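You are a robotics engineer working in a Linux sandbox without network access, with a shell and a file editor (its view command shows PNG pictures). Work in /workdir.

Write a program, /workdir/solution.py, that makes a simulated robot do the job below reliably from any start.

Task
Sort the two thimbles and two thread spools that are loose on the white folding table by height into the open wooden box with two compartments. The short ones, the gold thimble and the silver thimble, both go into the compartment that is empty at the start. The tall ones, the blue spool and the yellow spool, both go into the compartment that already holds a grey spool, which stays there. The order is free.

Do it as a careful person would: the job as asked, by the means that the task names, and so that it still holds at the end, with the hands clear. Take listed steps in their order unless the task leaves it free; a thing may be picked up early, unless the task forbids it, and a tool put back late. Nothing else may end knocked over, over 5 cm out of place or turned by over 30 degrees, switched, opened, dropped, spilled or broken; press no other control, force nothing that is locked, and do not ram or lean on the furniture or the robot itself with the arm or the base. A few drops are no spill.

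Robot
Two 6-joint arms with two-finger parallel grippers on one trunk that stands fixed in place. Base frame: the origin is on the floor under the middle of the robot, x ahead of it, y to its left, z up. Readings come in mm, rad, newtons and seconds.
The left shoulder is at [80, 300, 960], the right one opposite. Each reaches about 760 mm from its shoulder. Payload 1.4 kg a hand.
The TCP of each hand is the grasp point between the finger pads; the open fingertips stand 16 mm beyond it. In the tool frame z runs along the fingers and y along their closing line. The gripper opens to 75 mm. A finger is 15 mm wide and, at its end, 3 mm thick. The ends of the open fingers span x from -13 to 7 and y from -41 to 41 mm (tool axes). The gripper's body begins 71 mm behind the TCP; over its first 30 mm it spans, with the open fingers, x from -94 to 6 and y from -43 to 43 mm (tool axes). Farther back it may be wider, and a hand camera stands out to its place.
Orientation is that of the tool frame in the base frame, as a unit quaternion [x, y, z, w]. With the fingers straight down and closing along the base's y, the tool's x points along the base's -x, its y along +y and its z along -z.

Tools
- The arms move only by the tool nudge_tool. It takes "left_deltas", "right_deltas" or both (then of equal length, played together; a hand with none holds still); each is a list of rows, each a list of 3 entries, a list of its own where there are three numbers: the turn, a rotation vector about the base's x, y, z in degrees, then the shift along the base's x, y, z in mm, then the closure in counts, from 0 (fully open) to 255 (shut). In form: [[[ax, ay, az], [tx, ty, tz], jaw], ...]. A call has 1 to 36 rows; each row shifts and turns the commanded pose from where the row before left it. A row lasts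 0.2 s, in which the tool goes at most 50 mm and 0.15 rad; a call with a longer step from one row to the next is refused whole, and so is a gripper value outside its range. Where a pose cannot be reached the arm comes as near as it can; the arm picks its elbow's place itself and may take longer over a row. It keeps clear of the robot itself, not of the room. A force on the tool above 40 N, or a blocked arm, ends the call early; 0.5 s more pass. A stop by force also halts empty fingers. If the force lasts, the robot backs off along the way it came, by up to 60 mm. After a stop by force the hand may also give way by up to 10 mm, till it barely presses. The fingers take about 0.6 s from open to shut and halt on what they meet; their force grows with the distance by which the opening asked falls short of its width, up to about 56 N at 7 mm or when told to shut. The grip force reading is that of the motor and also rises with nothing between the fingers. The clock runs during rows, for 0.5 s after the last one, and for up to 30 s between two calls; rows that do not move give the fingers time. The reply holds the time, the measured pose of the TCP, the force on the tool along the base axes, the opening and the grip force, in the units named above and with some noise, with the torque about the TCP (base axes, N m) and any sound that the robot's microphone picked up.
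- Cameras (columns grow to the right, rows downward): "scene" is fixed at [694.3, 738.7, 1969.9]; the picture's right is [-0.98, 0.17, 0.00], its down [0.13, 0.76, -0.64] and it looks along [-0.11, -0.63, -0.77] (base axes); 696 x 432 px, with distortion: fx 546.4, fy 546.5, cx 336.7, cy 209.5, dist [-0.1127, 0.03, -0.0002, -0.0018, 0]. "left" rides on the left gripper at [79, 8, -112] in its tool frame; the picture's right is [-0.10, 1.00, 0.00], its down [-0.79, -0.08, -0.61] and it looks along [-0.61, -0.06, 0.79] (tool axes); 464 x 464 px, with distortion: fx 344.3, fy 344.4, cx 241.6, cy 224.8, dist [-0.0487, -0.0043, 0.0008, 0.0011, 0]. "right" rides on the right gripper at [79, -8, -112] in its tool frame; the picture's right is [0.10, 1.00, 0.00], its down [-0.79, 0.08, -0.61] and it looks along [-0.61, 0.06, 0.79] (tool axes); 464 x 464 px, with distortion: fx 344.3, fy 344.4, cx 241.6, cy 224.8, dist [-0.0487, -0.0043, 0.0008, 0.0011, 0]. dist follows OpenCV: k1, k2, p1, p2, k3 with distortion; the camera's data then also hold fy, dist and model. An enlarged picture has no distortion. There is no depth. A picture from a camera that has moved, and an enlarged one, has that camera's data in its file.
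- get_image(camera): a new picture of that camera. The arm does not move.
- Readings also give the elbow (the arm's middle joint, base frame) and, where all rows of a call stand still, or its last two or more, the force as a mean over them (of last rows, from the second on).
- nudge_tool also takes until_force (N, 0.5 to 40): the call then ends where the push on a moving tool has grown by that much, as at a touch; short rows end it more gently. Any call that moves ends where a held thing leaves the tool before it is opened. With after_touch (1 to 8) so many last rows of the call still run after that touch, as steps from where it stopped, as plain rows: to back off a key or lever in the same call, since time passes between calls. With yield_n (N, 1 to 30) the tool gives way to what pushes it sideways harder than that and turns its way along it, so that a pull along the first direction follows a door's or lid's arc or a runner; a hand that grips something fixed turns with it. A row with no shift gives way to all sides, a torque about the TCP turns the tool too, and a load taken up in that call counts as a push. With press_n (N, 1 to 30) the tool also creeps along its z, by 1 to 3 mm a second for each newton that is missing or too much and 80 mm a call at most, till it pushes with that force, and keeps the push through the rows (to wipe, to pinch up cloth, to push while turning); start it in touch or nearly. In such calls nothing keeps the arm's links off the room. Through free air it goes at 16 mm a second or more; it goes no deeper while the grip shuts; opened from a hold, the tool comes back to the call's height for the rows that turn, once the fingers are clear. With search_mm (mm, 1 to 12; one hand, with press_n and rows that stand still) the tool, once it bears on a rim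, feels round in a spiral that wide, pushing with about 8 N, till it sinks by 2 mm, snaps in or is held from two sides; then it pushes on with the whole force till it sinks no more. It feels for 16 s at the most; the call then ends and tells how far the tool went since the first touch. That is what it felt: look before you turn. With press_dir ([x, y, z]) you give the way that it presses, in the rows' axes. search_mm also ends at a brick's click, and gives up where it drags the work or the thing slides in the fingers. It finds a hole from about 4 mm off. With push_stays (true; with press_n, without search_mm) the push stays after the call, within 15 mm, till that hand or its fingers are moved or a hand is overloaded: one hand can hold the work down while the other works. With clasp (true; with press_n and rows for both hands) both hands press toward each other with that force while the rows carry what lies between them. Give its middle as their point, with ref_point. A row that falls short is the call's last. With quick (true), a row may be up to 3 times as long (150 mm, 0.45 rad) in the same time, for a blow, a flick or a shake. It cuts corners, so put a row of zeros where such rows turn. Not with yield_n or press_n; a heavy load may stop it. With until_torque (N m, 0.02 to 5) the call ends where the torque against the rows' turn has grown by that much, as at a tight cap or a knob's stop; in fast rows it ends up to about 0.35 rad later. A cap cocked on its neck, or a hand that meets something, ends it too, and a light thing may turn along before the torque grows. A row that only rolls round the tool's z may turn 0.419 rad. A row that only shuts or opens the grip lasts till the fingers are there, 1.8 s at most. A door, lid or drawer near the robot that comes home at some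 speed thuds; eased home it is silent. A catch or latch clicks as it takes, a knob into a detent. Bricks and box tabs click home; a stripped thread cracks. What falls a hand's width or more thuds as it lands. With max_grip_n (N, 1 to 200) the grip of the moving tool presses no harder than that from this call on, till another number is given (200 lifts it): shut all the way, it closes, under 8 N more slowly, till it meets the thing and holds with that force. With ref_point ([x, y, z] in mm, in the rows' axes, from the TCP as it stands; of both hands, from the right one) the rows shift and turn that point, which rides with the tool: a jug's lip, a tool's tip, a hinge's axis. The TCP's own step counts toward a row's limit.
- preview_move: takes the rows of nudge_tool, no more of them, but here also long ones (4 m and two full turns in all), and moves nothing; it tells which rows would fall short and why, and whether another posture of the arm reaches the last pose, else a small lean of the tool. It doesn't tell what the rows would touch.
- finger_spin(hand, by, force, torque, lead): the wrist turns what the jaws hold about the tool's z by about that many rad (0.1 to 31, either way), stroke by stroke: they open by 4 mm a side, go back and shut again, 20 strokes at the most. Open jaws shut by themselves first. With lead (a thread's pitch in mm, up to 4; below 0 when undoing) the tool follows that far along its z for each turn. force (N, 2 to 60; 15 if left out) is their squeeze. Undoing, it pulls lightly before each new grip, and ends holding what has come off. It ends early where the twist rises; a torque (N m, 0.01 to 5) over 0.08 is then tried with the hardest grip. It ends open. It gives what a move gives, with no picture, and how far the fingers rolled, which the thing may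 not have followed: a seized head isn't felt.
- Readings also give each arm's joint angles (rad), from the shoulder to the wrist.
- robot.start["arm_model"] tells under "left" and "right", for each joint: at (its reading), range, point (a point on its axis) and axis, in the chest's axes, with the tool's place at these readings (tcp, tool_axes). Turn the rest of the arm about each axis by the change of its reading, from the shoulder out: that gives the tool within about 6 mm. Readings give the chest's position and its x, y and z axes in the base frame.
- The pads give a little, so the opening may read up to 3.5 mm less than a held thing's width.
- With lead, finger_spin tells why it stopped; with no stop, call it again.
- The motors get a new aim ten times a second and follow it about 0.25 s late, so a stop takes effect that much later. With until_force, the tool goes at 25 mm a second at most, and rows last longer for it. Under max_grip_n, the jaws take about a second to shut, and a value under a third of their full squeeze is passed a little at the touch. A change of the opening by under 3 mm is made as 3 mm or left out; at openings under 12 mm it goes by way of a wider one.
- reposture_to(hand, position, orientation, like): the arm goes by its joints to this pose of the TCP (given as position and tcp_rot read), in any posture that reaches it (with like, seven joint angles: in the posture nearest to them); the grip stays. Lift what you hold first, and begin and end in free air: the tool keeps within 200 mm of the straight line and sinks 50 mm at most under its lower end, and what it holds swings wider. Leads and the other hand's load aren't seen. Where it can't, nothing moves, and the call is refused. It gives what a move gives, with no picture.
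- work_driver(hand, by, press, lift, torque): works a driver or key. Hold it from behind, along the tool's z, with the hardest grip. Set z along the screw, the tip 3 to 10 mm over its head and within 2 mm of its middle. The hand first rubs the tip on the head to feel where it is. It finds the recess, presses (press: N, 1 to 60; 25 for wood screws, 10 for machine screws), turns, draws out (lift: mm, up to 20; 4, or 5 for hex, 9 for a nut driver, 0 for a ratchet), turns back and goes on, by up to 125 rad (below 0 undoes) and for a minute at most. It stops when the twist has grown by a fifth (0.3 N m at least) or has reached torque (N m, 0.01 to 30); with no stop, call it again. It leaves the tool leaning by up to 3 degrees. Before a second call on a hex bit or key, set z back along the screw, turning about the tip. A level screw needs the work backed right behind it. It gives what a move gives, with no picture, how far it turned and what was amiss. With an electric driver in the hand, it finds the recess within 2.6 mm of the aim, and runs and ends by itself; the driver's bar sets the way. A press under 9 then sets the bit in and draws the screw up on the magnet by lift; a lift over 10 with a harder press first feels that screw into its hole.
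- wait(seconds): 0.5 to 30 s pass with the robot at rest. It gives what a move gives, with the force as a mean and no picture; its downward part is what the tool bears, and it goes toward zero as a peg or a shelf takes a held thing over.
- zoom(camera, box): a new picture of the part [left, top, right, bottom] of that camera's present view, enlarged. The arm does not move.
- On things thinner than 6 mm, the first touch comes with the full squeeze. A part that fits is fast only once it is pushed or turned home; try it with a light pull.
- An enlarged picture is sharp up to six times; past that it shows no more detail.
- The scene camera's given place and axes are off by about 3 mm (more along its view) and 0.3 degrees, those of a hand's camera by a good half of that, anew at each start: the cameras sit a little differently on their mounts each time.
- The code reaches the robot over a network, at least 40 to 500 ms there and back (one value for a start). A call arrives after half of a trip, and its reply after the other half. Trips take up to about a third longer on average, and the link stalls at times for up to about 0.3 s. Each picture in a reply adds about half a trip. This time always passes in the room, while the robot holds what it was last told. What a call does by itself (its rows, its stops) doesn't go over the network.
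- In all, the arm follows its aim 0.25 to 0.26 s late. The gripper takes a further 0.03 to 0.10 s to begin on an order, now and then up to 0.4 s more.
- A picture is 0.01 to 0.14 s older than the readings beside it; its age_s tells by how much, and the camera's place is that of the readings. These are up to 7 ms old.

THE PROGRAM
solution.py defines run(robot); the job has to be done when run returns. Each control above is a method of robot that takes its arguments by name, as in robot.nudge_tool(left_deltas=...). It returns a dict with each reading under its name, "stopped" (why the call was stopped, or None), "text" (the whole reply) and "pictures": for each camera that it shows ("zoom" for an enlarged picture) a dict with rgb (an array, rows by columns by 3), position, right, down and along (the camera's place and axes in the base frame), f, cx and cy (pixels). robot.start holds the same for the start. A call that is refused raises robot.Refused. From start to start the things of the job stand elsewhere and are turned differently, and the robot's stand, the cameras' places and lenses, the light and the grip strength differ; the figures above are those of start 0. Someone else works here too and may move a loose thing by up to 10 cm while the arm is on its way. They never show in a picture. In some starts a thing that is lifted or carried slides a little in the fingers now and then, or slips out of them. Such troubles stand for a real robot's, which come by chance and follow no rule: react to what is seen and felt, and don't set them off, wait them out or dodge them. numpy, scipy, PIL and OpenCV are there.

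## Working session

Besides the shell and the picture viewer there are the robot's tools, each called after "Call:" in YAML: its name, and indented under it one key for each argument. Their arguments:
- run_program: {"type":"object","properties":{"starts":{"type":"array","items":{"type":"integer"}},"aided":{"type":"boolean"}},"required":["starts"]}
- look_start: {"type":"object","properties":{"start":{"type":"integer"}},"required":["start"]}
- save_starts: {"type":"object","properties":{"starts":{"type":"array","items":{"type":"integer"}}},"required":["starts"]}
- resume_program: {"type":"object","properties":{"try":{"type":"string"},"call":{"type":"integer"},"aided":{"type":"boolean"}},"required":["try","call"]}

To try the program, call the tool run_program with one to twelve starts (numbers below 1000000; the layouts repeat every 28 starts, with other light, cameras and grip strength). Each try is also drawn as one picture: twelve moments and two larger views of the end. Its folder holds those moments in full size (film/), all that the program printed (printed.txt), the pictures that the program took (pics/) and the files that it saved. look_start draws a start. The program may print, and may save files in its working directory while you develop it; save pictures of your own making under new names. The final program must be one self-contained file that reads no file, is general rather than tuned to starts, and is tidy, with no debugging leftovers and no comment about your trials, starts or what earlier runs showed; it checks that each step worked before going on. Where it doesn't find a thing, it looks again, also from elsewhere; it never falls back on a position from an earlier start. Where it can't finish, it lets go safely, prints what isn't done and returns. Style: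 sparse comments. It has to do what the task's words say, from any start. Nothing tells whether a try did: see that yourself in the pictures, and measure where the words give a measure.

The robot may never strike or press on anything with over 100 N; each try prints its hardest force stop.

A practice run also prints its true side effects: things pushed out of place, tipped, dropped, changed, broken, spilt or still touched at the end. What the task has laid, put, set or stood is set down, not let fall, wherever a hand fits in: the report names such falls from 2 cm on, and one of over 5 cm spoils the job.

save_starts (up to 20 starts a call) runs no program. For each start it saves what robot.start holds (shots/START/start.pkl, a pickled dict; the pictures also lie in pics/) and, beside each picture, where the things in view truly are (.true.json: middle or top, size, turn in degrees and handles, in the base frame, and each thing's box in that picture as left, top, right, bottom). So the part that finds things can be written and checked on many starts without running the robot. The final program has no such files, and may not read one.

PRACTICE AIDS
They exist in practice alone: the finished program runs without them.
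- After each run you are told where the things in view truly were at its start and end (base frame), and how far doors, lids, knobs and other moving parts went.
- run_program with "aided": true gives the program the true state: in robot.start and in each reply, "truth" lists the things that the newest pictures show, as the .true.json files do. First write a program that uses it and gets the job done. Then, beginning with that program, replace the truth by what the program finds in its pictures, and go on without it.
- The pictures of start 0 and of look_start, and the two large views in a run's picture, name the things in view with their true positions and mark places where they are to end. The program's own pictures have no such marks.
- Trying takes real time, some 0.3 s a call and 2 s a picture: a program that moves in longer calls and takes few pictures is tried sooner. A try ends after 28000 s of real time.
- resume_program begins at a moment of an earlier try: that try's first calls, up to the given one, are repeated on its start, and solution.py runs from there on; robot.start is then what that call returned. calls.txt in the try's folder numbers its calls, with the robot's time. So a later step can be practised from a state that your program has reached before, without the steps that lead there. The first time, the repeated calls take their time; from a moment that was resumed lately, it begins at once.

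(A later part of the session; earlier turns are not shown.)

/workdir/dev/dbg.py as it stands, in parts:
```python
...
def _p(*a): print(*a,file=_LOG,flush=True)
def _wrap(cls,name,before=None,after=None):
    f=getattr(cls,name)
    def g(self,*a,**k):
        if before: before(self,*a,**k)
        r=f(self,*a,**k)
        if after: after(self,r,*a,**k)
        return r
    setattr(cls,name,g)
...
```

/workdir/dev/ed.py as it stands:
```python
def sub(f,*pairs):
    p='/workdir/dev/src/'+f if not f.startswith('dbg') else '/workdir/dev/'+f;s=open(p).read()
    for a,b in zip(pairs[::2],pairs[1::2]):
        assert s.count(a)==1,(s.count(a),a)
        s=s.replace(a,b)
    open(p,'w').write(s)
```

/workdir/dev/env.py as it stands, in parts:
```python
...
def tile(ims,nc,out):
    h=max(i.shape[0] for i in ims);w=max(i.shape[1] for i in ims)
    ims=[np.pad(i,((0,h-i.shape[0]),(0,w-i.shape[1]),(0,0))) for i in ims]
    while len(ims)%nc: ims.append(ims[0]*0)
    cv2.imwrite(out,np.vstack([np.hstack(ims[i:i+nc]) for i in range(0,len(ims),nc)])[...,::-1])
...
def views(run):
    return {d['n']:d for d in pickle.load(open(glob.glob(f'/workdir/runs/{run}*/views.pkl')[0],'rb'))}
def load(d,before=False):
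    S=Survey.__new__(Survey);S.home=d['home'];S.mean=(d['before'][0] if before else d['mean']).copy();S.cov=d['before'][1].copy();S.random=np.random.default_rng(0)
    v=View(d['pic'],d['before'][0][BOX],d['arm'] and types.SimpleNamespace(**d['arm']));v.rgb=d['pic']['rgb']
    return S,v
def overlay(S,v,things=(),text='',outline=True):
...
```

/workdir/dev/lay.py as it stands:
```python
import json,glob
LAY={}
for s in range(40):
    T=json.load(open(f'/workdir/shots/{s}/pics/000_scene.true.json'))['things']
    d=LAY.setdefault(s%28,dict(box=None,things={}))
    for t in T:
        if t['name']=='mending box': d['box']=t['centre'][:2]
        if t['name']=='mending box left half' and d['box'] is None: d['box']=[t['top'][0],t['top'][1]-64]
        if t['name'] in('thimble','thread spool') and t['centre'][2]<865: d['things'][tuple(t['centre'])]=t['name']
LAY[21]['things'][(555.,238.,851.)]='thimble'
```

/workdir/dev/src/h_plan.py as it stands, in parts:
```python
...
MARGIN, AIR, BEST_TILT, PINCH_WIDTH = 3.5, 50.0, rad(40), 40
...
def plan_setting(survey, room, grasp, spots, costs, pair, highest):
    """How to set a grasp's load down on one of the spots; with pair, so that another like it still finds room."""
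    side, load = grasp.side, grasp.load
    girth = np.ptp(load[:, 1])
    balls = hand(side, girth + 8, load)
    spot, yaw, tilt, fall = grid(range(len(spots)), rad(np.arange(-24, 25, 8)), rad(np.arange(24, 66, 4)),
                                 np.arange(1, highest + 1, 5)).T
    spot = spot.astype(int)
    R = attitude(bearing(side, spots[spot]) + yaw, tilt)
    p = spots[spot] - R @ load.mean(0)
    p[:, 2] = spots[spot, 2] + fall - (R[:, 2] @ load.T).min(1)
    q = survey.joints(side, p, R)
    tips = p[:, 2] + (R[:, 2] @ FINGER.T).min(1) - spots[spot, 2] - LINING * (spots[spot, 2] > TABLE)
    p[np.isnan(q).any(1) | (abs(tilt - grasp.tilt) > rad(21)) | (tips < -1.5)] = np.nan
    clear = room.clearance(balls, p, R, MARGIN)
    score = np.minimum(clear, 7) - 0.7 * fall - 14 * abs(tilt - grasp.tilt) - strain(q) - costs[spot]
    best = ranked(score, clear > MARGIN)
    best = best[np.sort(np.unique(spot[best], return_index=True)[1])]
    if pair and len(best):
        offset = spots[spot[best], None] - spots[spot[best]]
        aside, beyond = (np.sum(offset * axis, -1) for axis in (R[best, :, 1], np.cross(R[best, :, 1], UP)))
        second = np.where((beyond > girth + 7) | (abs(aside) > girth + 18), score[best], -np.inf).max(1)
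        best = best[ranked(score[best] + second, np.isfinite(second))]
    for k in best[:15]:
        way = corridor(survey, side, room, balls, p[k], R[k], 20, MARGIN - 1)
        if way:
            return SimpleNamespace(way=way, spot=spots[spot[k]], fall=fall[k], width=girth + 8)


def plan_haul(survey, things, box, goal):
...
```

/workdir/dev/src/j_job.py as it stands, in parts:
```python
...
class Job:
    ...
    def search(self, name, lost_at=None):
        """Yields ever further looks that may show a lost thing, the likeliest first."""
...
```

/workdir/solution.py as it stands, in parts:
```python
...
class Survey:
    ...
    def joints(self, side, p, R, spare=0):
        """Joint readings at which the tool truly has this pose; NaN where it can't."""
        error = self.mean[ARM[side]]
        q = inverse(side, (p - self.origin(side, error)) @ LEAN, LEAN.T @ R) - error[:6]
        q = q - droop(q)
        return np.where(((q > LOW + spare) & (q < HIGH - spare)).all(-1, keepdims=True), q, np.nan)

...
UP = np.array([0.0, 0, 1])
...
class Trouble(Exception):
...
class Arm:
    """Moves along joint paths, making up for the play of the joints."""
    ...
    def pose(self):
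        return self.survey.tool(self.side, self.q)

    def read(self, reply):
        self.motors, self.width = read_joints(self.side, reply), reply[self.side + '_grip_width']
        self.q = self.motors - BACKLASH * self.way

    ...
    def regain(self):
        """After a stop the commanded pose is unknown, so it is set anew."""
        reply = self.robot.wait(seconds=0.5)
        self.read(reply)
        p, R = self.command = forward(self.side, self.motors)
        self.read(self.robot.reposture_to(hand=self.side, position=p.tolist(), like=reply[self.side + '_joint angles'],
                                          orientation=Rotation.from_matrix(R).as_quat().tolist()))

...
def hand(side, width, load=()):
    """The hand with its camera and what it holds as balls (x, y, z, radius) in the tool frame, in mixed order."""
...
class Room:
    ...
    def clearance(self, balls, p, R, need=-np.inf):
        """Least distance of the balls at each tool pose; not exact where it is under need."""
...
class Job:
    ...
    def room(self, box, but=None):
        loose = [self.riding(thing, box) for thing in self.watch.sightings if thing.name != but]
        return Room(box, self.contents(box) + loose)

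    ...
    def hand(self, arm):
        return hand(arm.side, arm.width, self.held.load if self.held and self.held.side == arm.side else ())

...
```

View /workdir/runs/018_start63/film.png

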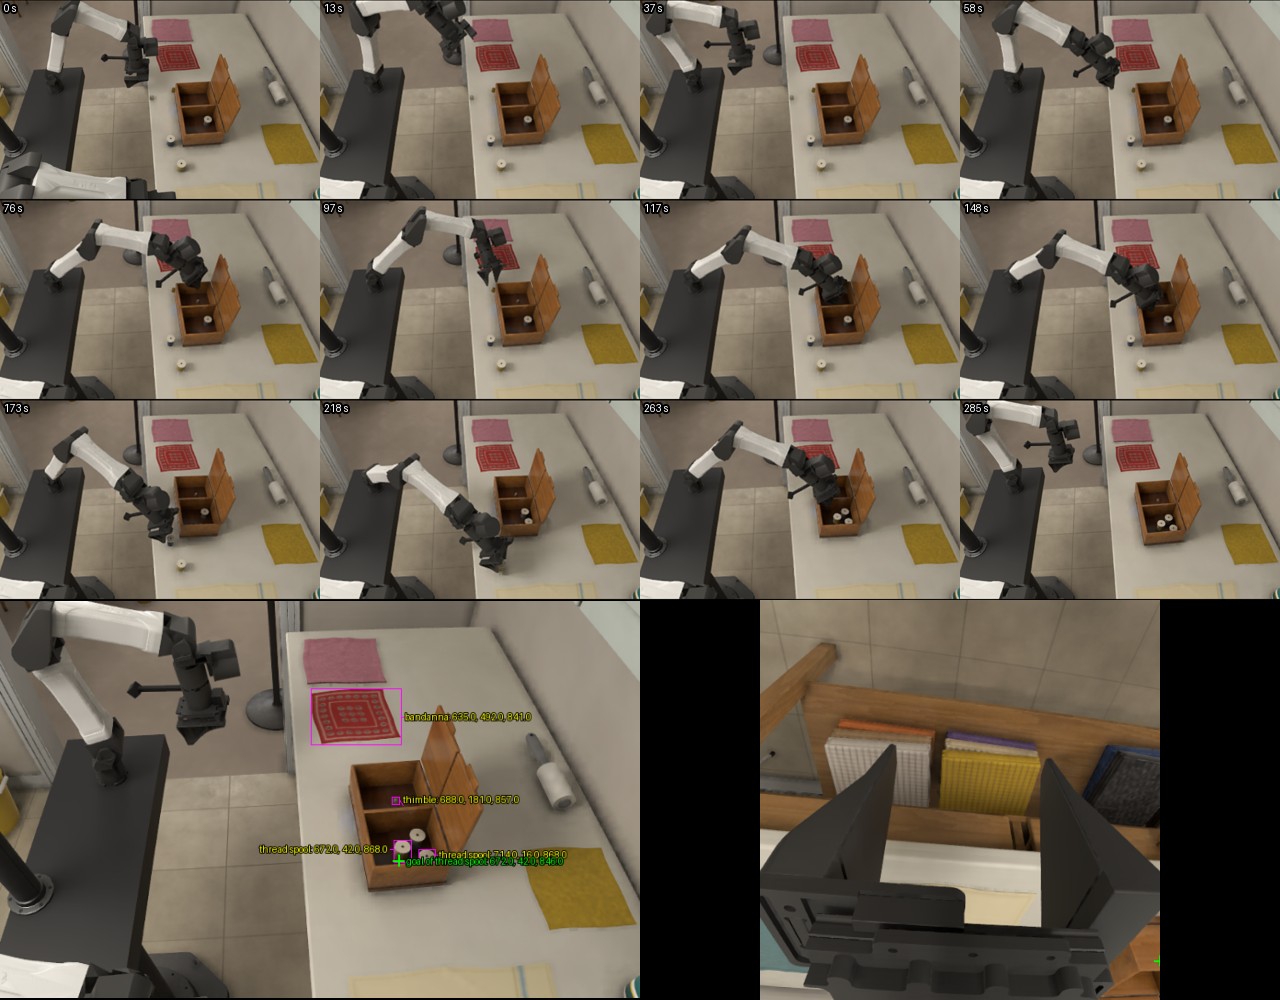

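```bash
cd /workdir/dev; ls ../runs/018_start63 ../runs/018_start63/film; ls ../runs/018_start63/pics | tail -12; cat env.py; cat mont.py
```

```text
../runs/018_start63:
calls.txt
film
film.png
log.txt
pics
printed.txt
solution.py
views.pkl

../runs/018_start63/film:
00_0s.png
01_13s.png
02_37s.png
03_58s.png
04_76s.png
05_97s.png
06_117s.png
07_148s.png
08_173s.png
09_218s.png
10_263s.png
11_285s.png
131_left.json
131_left.png
132_zoom.json
132_zoom.png
143_left.json
143_left.png
146_left.json
146_left.png
159_scene.json
159_scene.png
160_zoom.json
160_zoom.png
import pickle,sys,time,glob,os,types
from scipy.optimize import least_squares
exec(''.join(open(f).read() for f in sorted(glob.glob('/workdir/dev/src/*.py'))))
from lay import LAY
np.set_printoptions(precision=2,suppress=True,linewidth=200)
def pose_of(r,side): return np.array(r[side+'_position']),Rotation.from_quat(r[side+'_tcp_rot']).as_matrix()
def tile(ims,nc,out):
    h=max(i.shape[0] for i in ims);w=max(i.shape[1] for i in ims)
    ims=[np.pad(i,((0,h-i.shape[0]),(0,w-i.shape[1]),(0,0))) for i in ims]
    while len(ims)%nc: ims.append(ims[0]*0)
    cv2.imwrite(out,np.vstack([np.hstack(ims[i:i+nc]) for i in range(0,len(ims),nc)])[...,::-1])
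MNT={'left':(np.array([78.03,8.05,-112.86]),np.array([[-0.0977,-0.7871,-0.609],[0.9952,-0.077,-0.0601],[0.0004,-0.612,0.7909]])),'right':(np.array([79.03,-7.43,-113.45]),np.array([[0.0977,-0.7872,-0.6089],[0.9952,0.0774,0.0595],[0.0003,-0.6118,0.791]]))}
def tool_of(pic,side):
    c=Camera(pic);R=c.R@MNT[side][1].T;u,_,v=np.linalg.svd(R);R=u@v
    return c.p-R@MNT[side][0],R
def cam_of(d):
    c=Camera.__new__(Camera);c.__dict__.update(d['cam']);return c
def named(s):
    T=LAY[s%28]['things'];th=sorted([p for p,n in T.items() if n=='thimble'],key=lambda p:p[1]);sp=sorted([p for p,n in T.items() if n!='thimble'],key=lambda p:p[1])
    return dict(silver=th[0],gold=th[-1],yellow=sp[0],blue=sp[-1])
def crop(rgb,c,t,text,size=150,mm=40):
    u=c.pixel(t.centre);k=c.f[0]/c.depth(t.centre);sc=mm*k/(size/2)
    M=np.array([[sc,0,0],[0,sc,0.]]);M[:,2]=u-sc*size/2
    im=cv2.warpAffine(rgb,M,(size,size),flags=cv2.WARP_INVERSE_MAP|cv2.INTER_CUBIC)
    for p in (c.pixel(t.centre+t.contour(c.p)[0])-M[:,2])/sc: cv2.circle(im,tuple(np.int32(np.round(p))),0,(255,0,0),-1)
    cv2.putText(im,text,(2,12),0,.4,(255,0,255));return im
FULL=dict(silver='silver thimble',gold='gold thimble',blue='blue spool',yellow='yellow spool')
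def views(run):
    return {d['n']:d for d in pickle.load(open(glob.glob(f'/workdir/runs/{run}*/views.pkl')[0],'rb'))}
def load(d,before=False):
    S=Survey.__new__(Survey);S.home=d['home'];S.mean=(d['before'][0] if before else d['mean']).copy();S.cov=d['before'][1].copy();S.random=np.random.default_rng(0)
    v=View(d['pic'],d['before'][0][BOX],d['arm'] and types.SimpleNamespace(**d['arm']));v.rgb=d['pic']['rgb']
    return S,v
def overlay(S,v,things=(),text='',outline=True):
    im=v.rgb.copy();c=S.camera(v)
    if outline:
        P=from_box(S.box,box_outline(into_box(S.box,c.p))[0]);P=P[c.depth(P)>30]
        for p in c.pixel(P): cv2.circle(im,tuple(np.int32(np.round(p))),1,(0,255,0),-1)
    for t in things:
        for p in c.pixel(t.centre+t.contour(c.p)[0]): cv2.circle(im,tuple(np.int32(np.round(p))),0,(255,0,0),-1)
    cv2.putText(im,text,(2,14),0,.5,(255,0,255));return im
import sys
from PIL import Image, ImageDraw
out=sys.argv[1]; nc=int(sys.argv[2]); fs=sys.argv[3:]
ims=[Image.open(f).convert('RGB') for f in fs]
w=max(i.width for i in ims);h=max(i.height for i in ims)
W=Image.new('RGB',(w*nc,h*((len(ims)+nc-1)//nc)))
for k,(i,f) in enumerate(zip(ims,fs)):
    ImageDraw.Draw(i).text((3,3),'/'.join(f.split('/')[-3::2]),fill=(255,0,255)); W.paste(i,(w*(k%nc),h*(k//nc)))
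W.save(out)
```

```bash
cd /workdir/dev; cat > t27.py <<'E'
from env import *
ims=[]
for run,ns in (('018_start63',(60,)),('018_start68',(79,)),('018_start61',(96,131)),('018_start64',(56,)),('018_start71',(77,)),('018_start61',(56,)),('018_start65',(124,))):
    V=views(run)
    for n in ns:
        k=min(V,key=lambda m:abs(m-n));S,v=load(V[k]);ims.append(overlay(S,v,text='%s #%d'%(run[-2:],k),outline=False))
tile(ims,4,'m0.png')
E
OMP_NUM_THREADS=1 python t27.py; head -c 1500 ../runs/018_start61/calls.txt; grep -E "^  #(11[7-9]|12[0-9]) " ../runs/018_start61/log.txt | cut -c1-150;  grep -E "^  #(4[2-9]|5[0-6]) " ../runs/018_start64/log.txt | cut -c1-150;  grep -E "^  #(6[4-9]|7[0-7]) " ../runs/018_start71/log.txt | cut -c1-150
```

```text
1 2.4 s nudge_tool
2 4.9 s nudge_tool
3 5.0 s get_image
4 8.7 s nudge_tool
5 11.3 s nudge_tool
6 11.4 s get_image
7 14.7 s nudge_tool
8 14.8 s get_image
9 18.9 s nudge_tool
10 23.1 s nudge_tool
11 23.2 s get_image
12 26.2 s nudge_tool
13 26.3 s get_image
14 31.4 s nudge_tool
15 31.5 s zoom
16 32.3 s zoom
17 33.1 s zoom
18 33.8 s get_image
19 38.1 s nudge_tool
20 40.9 s nudge_tool
21 41.0 s get_image
22 44.0 s nudge_tool
23 44.1 s get_image
24 46.7 s nudge_tool
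25 49.5 s nudge_tool
26 52.1 s nudge_tool
27 56.4 s nudge_tool
28 56.5 s get_image
29 59.1 s nudge_tool
30 61.6 s nudge_tool
31 63.8 s nudge_tool
32 65.0 s nudge_tool
33 68.0 s nudge_tool
34 69.3 s nudge_tool
35 74.7 s nudge_tool
36 74.8 s get_image
37 80.8 s nudge_tool
38 82.4 s nudge_tool
39 82.5 s get_image
40 85.0 s nudge_tool
41 86.0 s nudge_tool
42 86.2 s get_image
43 88.4 s nudge_tool
44 91.4 s nudge_tool
45 93.9 s nudge_tool
46 96.7 s nudge_tool
47 96.8 s get_image
48 97.0 s zoom
49 99.1 s nudge_tool
50 101.6 s nudge_tool
51 104.0 s nudge_tool
52 105.6 s nudge_tool
53 108.7 s nudge_tool
54 109.9 s nudge_tool
55 117.2 s nudge_tool
56 117.3 s get_image
57 119.9 s nudge_tool
58 120.0 s get_image
59 123.3 s nudge_tool
60 123.4 s get_image
61 142.3 s nudge_tool
62 144.9 s nudge_tool
63 145.0 s get_image
64 148.1 s nudge_tool
65 149.9 s nudge_tool
66 157.8 s nudge_tool
67 162.0 s nudge_tool
68 163.0 s nudge_tool
69 164.1 s nudge_tool
70 165.2 s nudge_tool
71 166.2 s nudge_tool
72 167.4 s nudge_tool
73 169.9 s nudge_to  #117 fit right False - box [607.6  74.2   1.4]
  #117 hits yell[ 659 -107] 0.70,
  #118 follow err [-0.6 -0.8  0.1]
  #119 grip 0 -> 28.7 at [ 659.1 -106.9  880.2]
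  #122 fit right True 26/39 z6 box [606.7  73.9   1.4]
  #122 hits
  #123 follow err [2.9 0.5 0.7]
  #125 follow err [ 0.3 -0.2  1.7]
  #126 follow err [-0.7  0.8 -1.4]
  #127 grip 38 -> 38.6 at [585.    0.7 896.5]
  #129 grip 60 -> 59.7 at [ 564.7   -0.7 1000.9]
  #42 fit left True 28/34 z2 box [647.5  99.3  -0.2]
  #42 hits blue[539 -36] 0.58, gold[572 264] 0.87,
  #43 follow err [-1.1 -0.8  0.1]
  #44 grip 0 -> 17.1 at [568.2 268.9 859.8]
  #47 fit left True 48/48 z1 box [647.6  99.3  -0.2]
  #47 hits
  #49 follow err [1.6 1.3 1.5]
  #50 follow err [0.5 0.5 2.7]
  #51 follow err [-0.3 -1.2  2.7]
  #52 grip 26 -> 26.0 at [641.7 164.6 875.1]
  #54 grip 60 -> 60.2 at [626.5 167.8 968.4]
  #56 fit left True 38/45 z3 box [647.7  99.6  -0.2]
  #56 hits gold[624 174]L148 0.59,
  #64 fit left True 35/38 z0 box [590.2  51.6   2.1]
  #64 hits silv[535 217] 0.60,
  #65 follow err [-0.5 -0.2 -1.7]
  #66 grip 0 -> 16.9 at [533.  221.9 857.3]
  #69 fit left True 47/47 z2 box [590.1  51.6   2. ]
  #69 hits
  #70 follow err [1.5 0.7 0. ]
  #71 follow err [ 1.6 -0.3  0.9]
  #72 follow err [-1.1 -1.7 -0.6]
  #73 grip 26 -> 26.6 at [600.5  94.1 875. ]
  #75 grip 60 -> 59.7 at [581.4 105.9 970.1]
  #77 fit left False - box [590.1  51.6   2. ]
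  #77 hits silv[626  97]L15 0.51,
```

View /workdir/dev/m0.png

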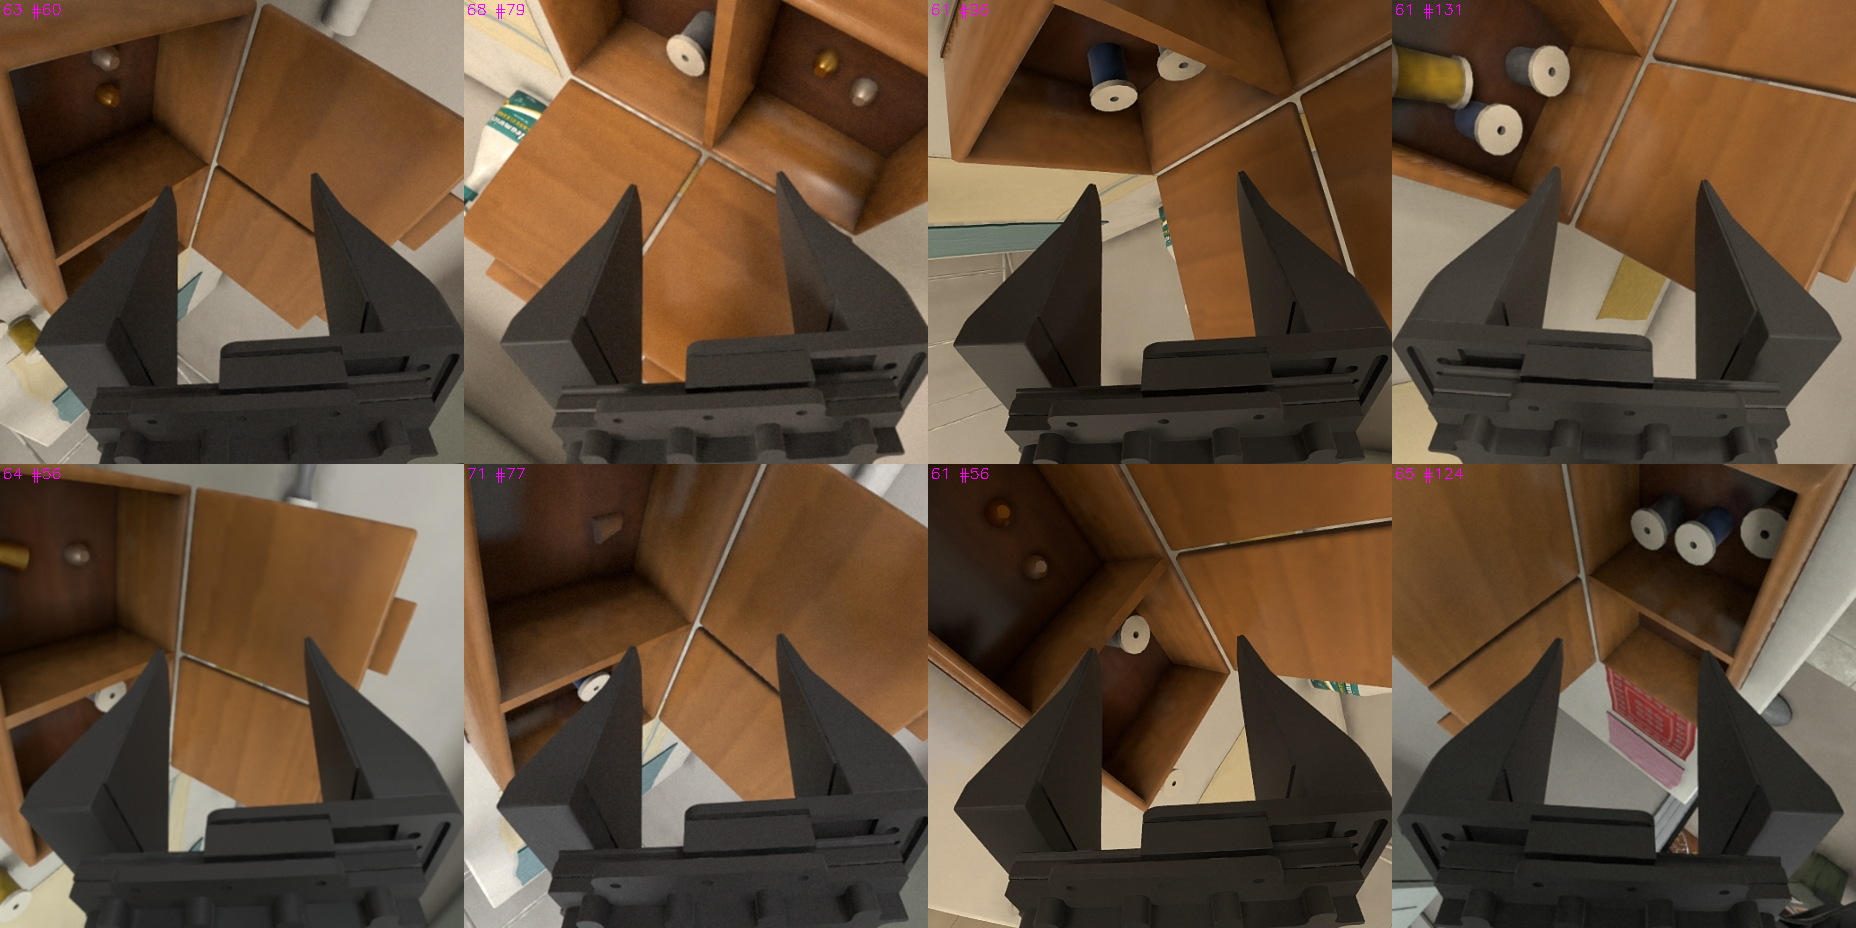

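```bash
cd /workdir/dev; cat > t28.py <<'E'
import re,glob,pickle,sys,numpy as np
for f in sorted(sum([glob.glob('/workdir/runs/%s_*/log.txt'%r) for r in sys.argv[1:]],[])):
    V={d['n']:d for d in pickle.load(open(f.replace('log.txt','views.pkl'),'rb'))}
    out=[];g=None
    for l in open(f):
        l=l.replace('np.float64','')
        m=re.search(r'take (\w+) (\w+)\[.*tilt(\d+)',l)
        if m: name,t0=m[2],int(m[3]);g='open'
        m=re.search(r"setting \('fall', \((\d+).*tilt (\d+)",l)
        if m: pf,t1=int(m[1]),int(m[2]);box='846' in l
        m=re.search(r'#(\d+) grip (\d+) -> ([\d.]+) at \[(.*)\]',l)
        if m and g:
            z=float(m[4].split()[2])
            if m[2]=='0': g=(int(m[1]),float(m[3]),z)
            elif g!='open':
                w=[V[n]['arm']['width'] for n in V if g[0]<n<int(m[1]) and V[n]['arm']]
                if box: out.append('%s f%d/%.0f l%d dw%s'%(name[0],pf,z-g[2]-6,t1-t0,'%.1f'%(w[0]-g[1]) if w else '-'))
                g=None
    print(f.split('/')[3],' | '.join(out))
E
python t28.py 017 018
```

```text
017_start56 s f6/6 l4 dw0.0 | g f6/6 l0 dw0.0 | b f1/4 l0 dw0.0 | y f1/5 l-12 dw0.0
017_start59 g f6/6 l0 dw-0.1 | s f6/7 l-8 dw0.0 | b f16/14 l20 dw0.0 | y f6/11 l-6 dw0.0
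017_start60 s f6/7 l4 dw0.0 | g f1/7 l-2 dw0.0 | b f1/3 l16 dw0.0 | y f1/2 l-4 dw0.0
017_start70 b f1/2 l16 dw0.0 | y f6/4 l8 dw0.0 | s f1/3 l4 dw0.0 | g f11/14 l0 dw0.0
018_start58 s f6/8 l-10 dw0.0 | g f11/11 l-4 dw-0.4 | y f1/1 l0 dw0.0 | b f11/13 l-10 dw0.0
018_start61 s f6/7 l8 dw-0.5 | g f1/5 l8 dw0.0 | b f1/2 l4 dw0.0 | y f11/10 l-2 dw0.0
018_start63 s f1/3 l8 dw0.0 | g f11/13 l4 dw-0.2 | b f1/4 l12 dw-0.2 | y f6/8 l-4 dw-0.2
018_start64 s f6/10 l0 dw0.0 | g f6/9 l-4 dw0.0 | b f6/12 l16 dw0.0 | y f6/7 l0 dw0.0
018_start65 s f6/7 l8 dw0.0 | g f11/12 l0 dw0.0 | b f1/1 l0 dw0.0 | y f6/6 l-12 dw0.0
018_start66 s f6/4 l0 dw0.0 | g f6/6 l0 dw0.0 | b f1/2 l6 dw0.0 | y f11/12 l4 dw0.0
018_start67 s f6/11 l0 dw0.0 | g f6/5 l0 dw0.0 | b f1/6 l8 dw-0.1 | y f1/2 l0 dw0.0
018_start68 s f6/7 l-2 dw0.0 | g f6/6 l0 dw0.0 | b f1/2 l12 dw0.0 | y f1/-1 l4 dw0.0
018_start71 b f11/4 l20 dw0.0 | s f11/12 l0 dw-0.4 | g f1/4 l-8 dw0.0 | y f1/0 l-6 dw0.0
018_start72 s f6/8 l-2 dw0.0 | g f1/6 l-4 dw0.0 | b f6/10 l16 dw0.0 | y f1/-1 l0 dw0.0
018_start74 s f6/9 l4 dw0.0 | g f6/7 l0 dw0.0 | b f1/2 l-4 dw-0.4 | y f6/12 l-20 dw-0.4
018_start78 s f6/8 l0 dw0.0 | g f6/7 l0 dw-0.4 | b f1/1 l8 dw0.0 | y f16/20 l-18 dw0.0
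```

```bash
cd /workdir/dev; cat > t29.py <<'E'
from env import *
import re
ims=[]
for f in sorted(sum([glob.glob('/workdir/runs/%s_*/log.txt'%r) for r in sys.argv[1:]],[])):
    run=f.split('/')[3];V=views(run)
    for n,d in V.items():
        if d['arm'] and d['arm']['width']<33:
            im=d['pic']['rgb'][110:270,160:320].copy();cv2.putText(im,'%s#%d'%(run[-2:],n),(2,12),0,.4,(255,0,255));ims.append(im)
print(len(ims));tile(ims,12,'m0.png')
E
OMP_NUM_THREADS=1 python t29.py 017 018
```

```text
64
```

View /workdir/dev/m0.png

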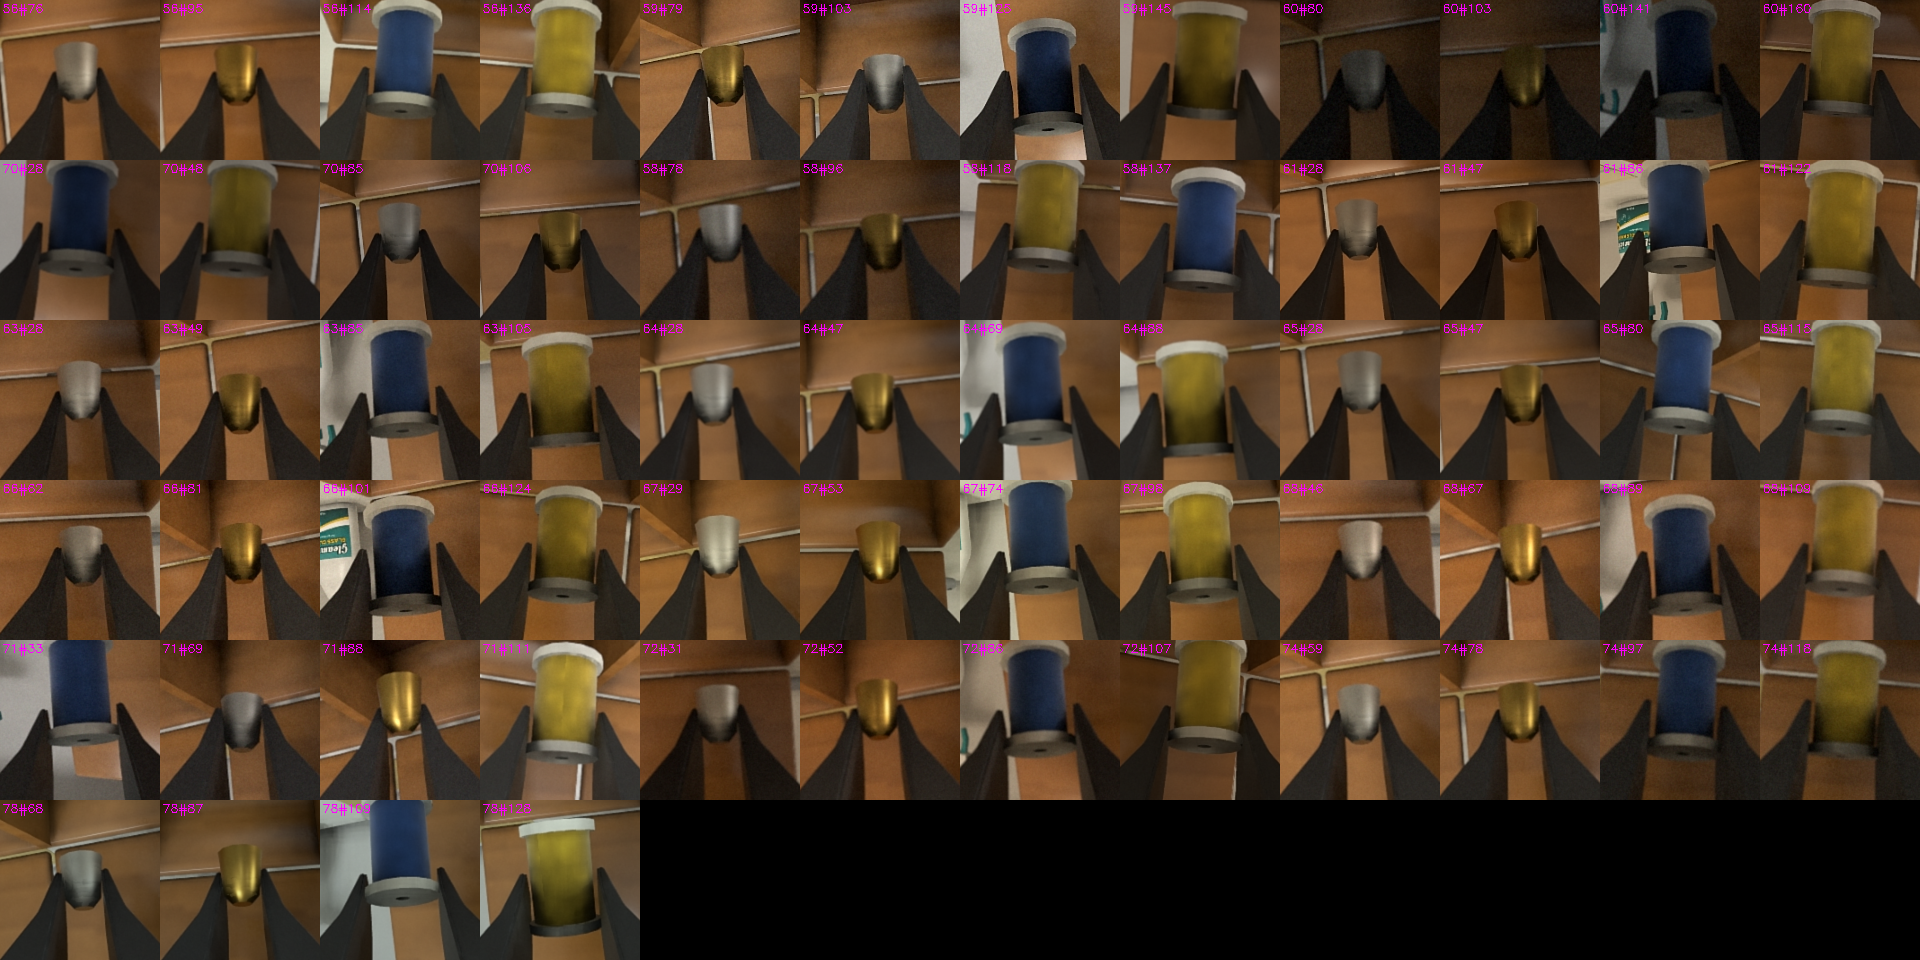

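```bash
cd /workdir/dev; python - <<'E'
from ed import sub
sub('h_plan.py',
"""        if way:
            return SimpleNamespace(way=way, spot=spots[spot[k]], fall=fall[k], width=girth + 8)
""",
"""        if way:
            lower = p[k] - np.outer(np.linspace(0, min(fall[k] + 1, tips[k] + 3, 6), 7), UP)
            free = room.clearance(hand(side, girth + 8), lower, R[[k] * 7]) > MARGIN - 1.5
            way[0][0] = lower[free & np.isfinite(survey.joints(side, lower, R[[k] * 7], -0.03)).all(1)][-1]
            return SimpleNamespace(way=way, spot=spots[spot[k]], fall=fall[k], width=girth + 8)
""")
E
cat > inj.py <<'E'


# ---- dev only: drops
_rng=np.random.default_rng(0);_PLAN={};_CUR=[None,0]
def _arm_inj(phase):
    def f(job,*a,**k):
        if phase=='take': _CUR[1]+=1
        _CUR[0]=(phase,job)
    return f
_wrap(Job,'take',_arm_inj('take'));_wrap(Job,'unload',_arm_inj('unload'));_wrap(Job,'set_down',_arm_inj('set'))
_send=Arm.send
def _isend(self,rows,**o):
    if _CUR[0] and _CUR[0][1].held and not o and _PLAN.get(_CUR[1])==_CUR[0][0] and _CUR[0][1].held.side==self.side:
        del _PLAN[_CUR[1]]
        i=int(_rng.integers(1,len(rows)+1));z=[0,0,0]
        self.read(self.robot.nudge_tool(**{self.side+'_deltas':rows[:i]}))
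        at=self.pose[0]
        self.read(self.robot.nudge_tool(**{self.side+'_deltas':[[z,z,int(255*(1-(self.width+9)/75))]]*3}))
        r=self.robot.nudge_tool(**{self.side+'_deltas':[[z,z,255]]*2});self.read(r)
        _p('  DROP',_CUR[0][0],_CUR[0][1].held.thing.name,'at',at,'width',self.width)
        self.regain();raise Trouble('injected')
    return _send(self,rows,**o)
Arm.send=_isend
_run2=run
def run(robot):
    global _rng
    _rng=np.random.default_rng(int(abs(sum(robot.start['pictures']['scene']['position']))*1000))
    for n in _rng.choice([1,2,3,4],2,replace=False): _PLAN[int(n)]=str(_rng.choice(['take','unload','set'],p=[.45,.45,.1]))
    _run2(robot)
E
cat > mki.sh <<'E'
cd /workdir/dev; cat src/*.py dbg.py inj.py > ../solution.py; python -m py_compile ../solution.py
E
(OMP_NUM_THREADS=1 timeout 500 python sim.py '[0,8,22]' | cut -c1-200); sh mki.sh
```

```text
0 OK cpu18 t304 L:silv park[605 230] f-1 l0 R:blue park[ 575 -340] f-1 l0 haul[610 -51] L:silv in f2 l0 L:gold in f2 l4 R:blue in f-1 l0 R:yell in f3 l16 haul[750 -31]
8 OK cpu4 t161 L:silv in f2 l0 L:gold in f2 l4 L:blue in f2 l12 L:yell in f-0 l2
22 OK cpu11 t272 L:gold park[575 305] f-1 l0 haul[670 140] L:silv in f2 l0 L:gold in f2 l0 L:blue in f2 l12 L:yell in f4 l18 haul[780  50]
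```

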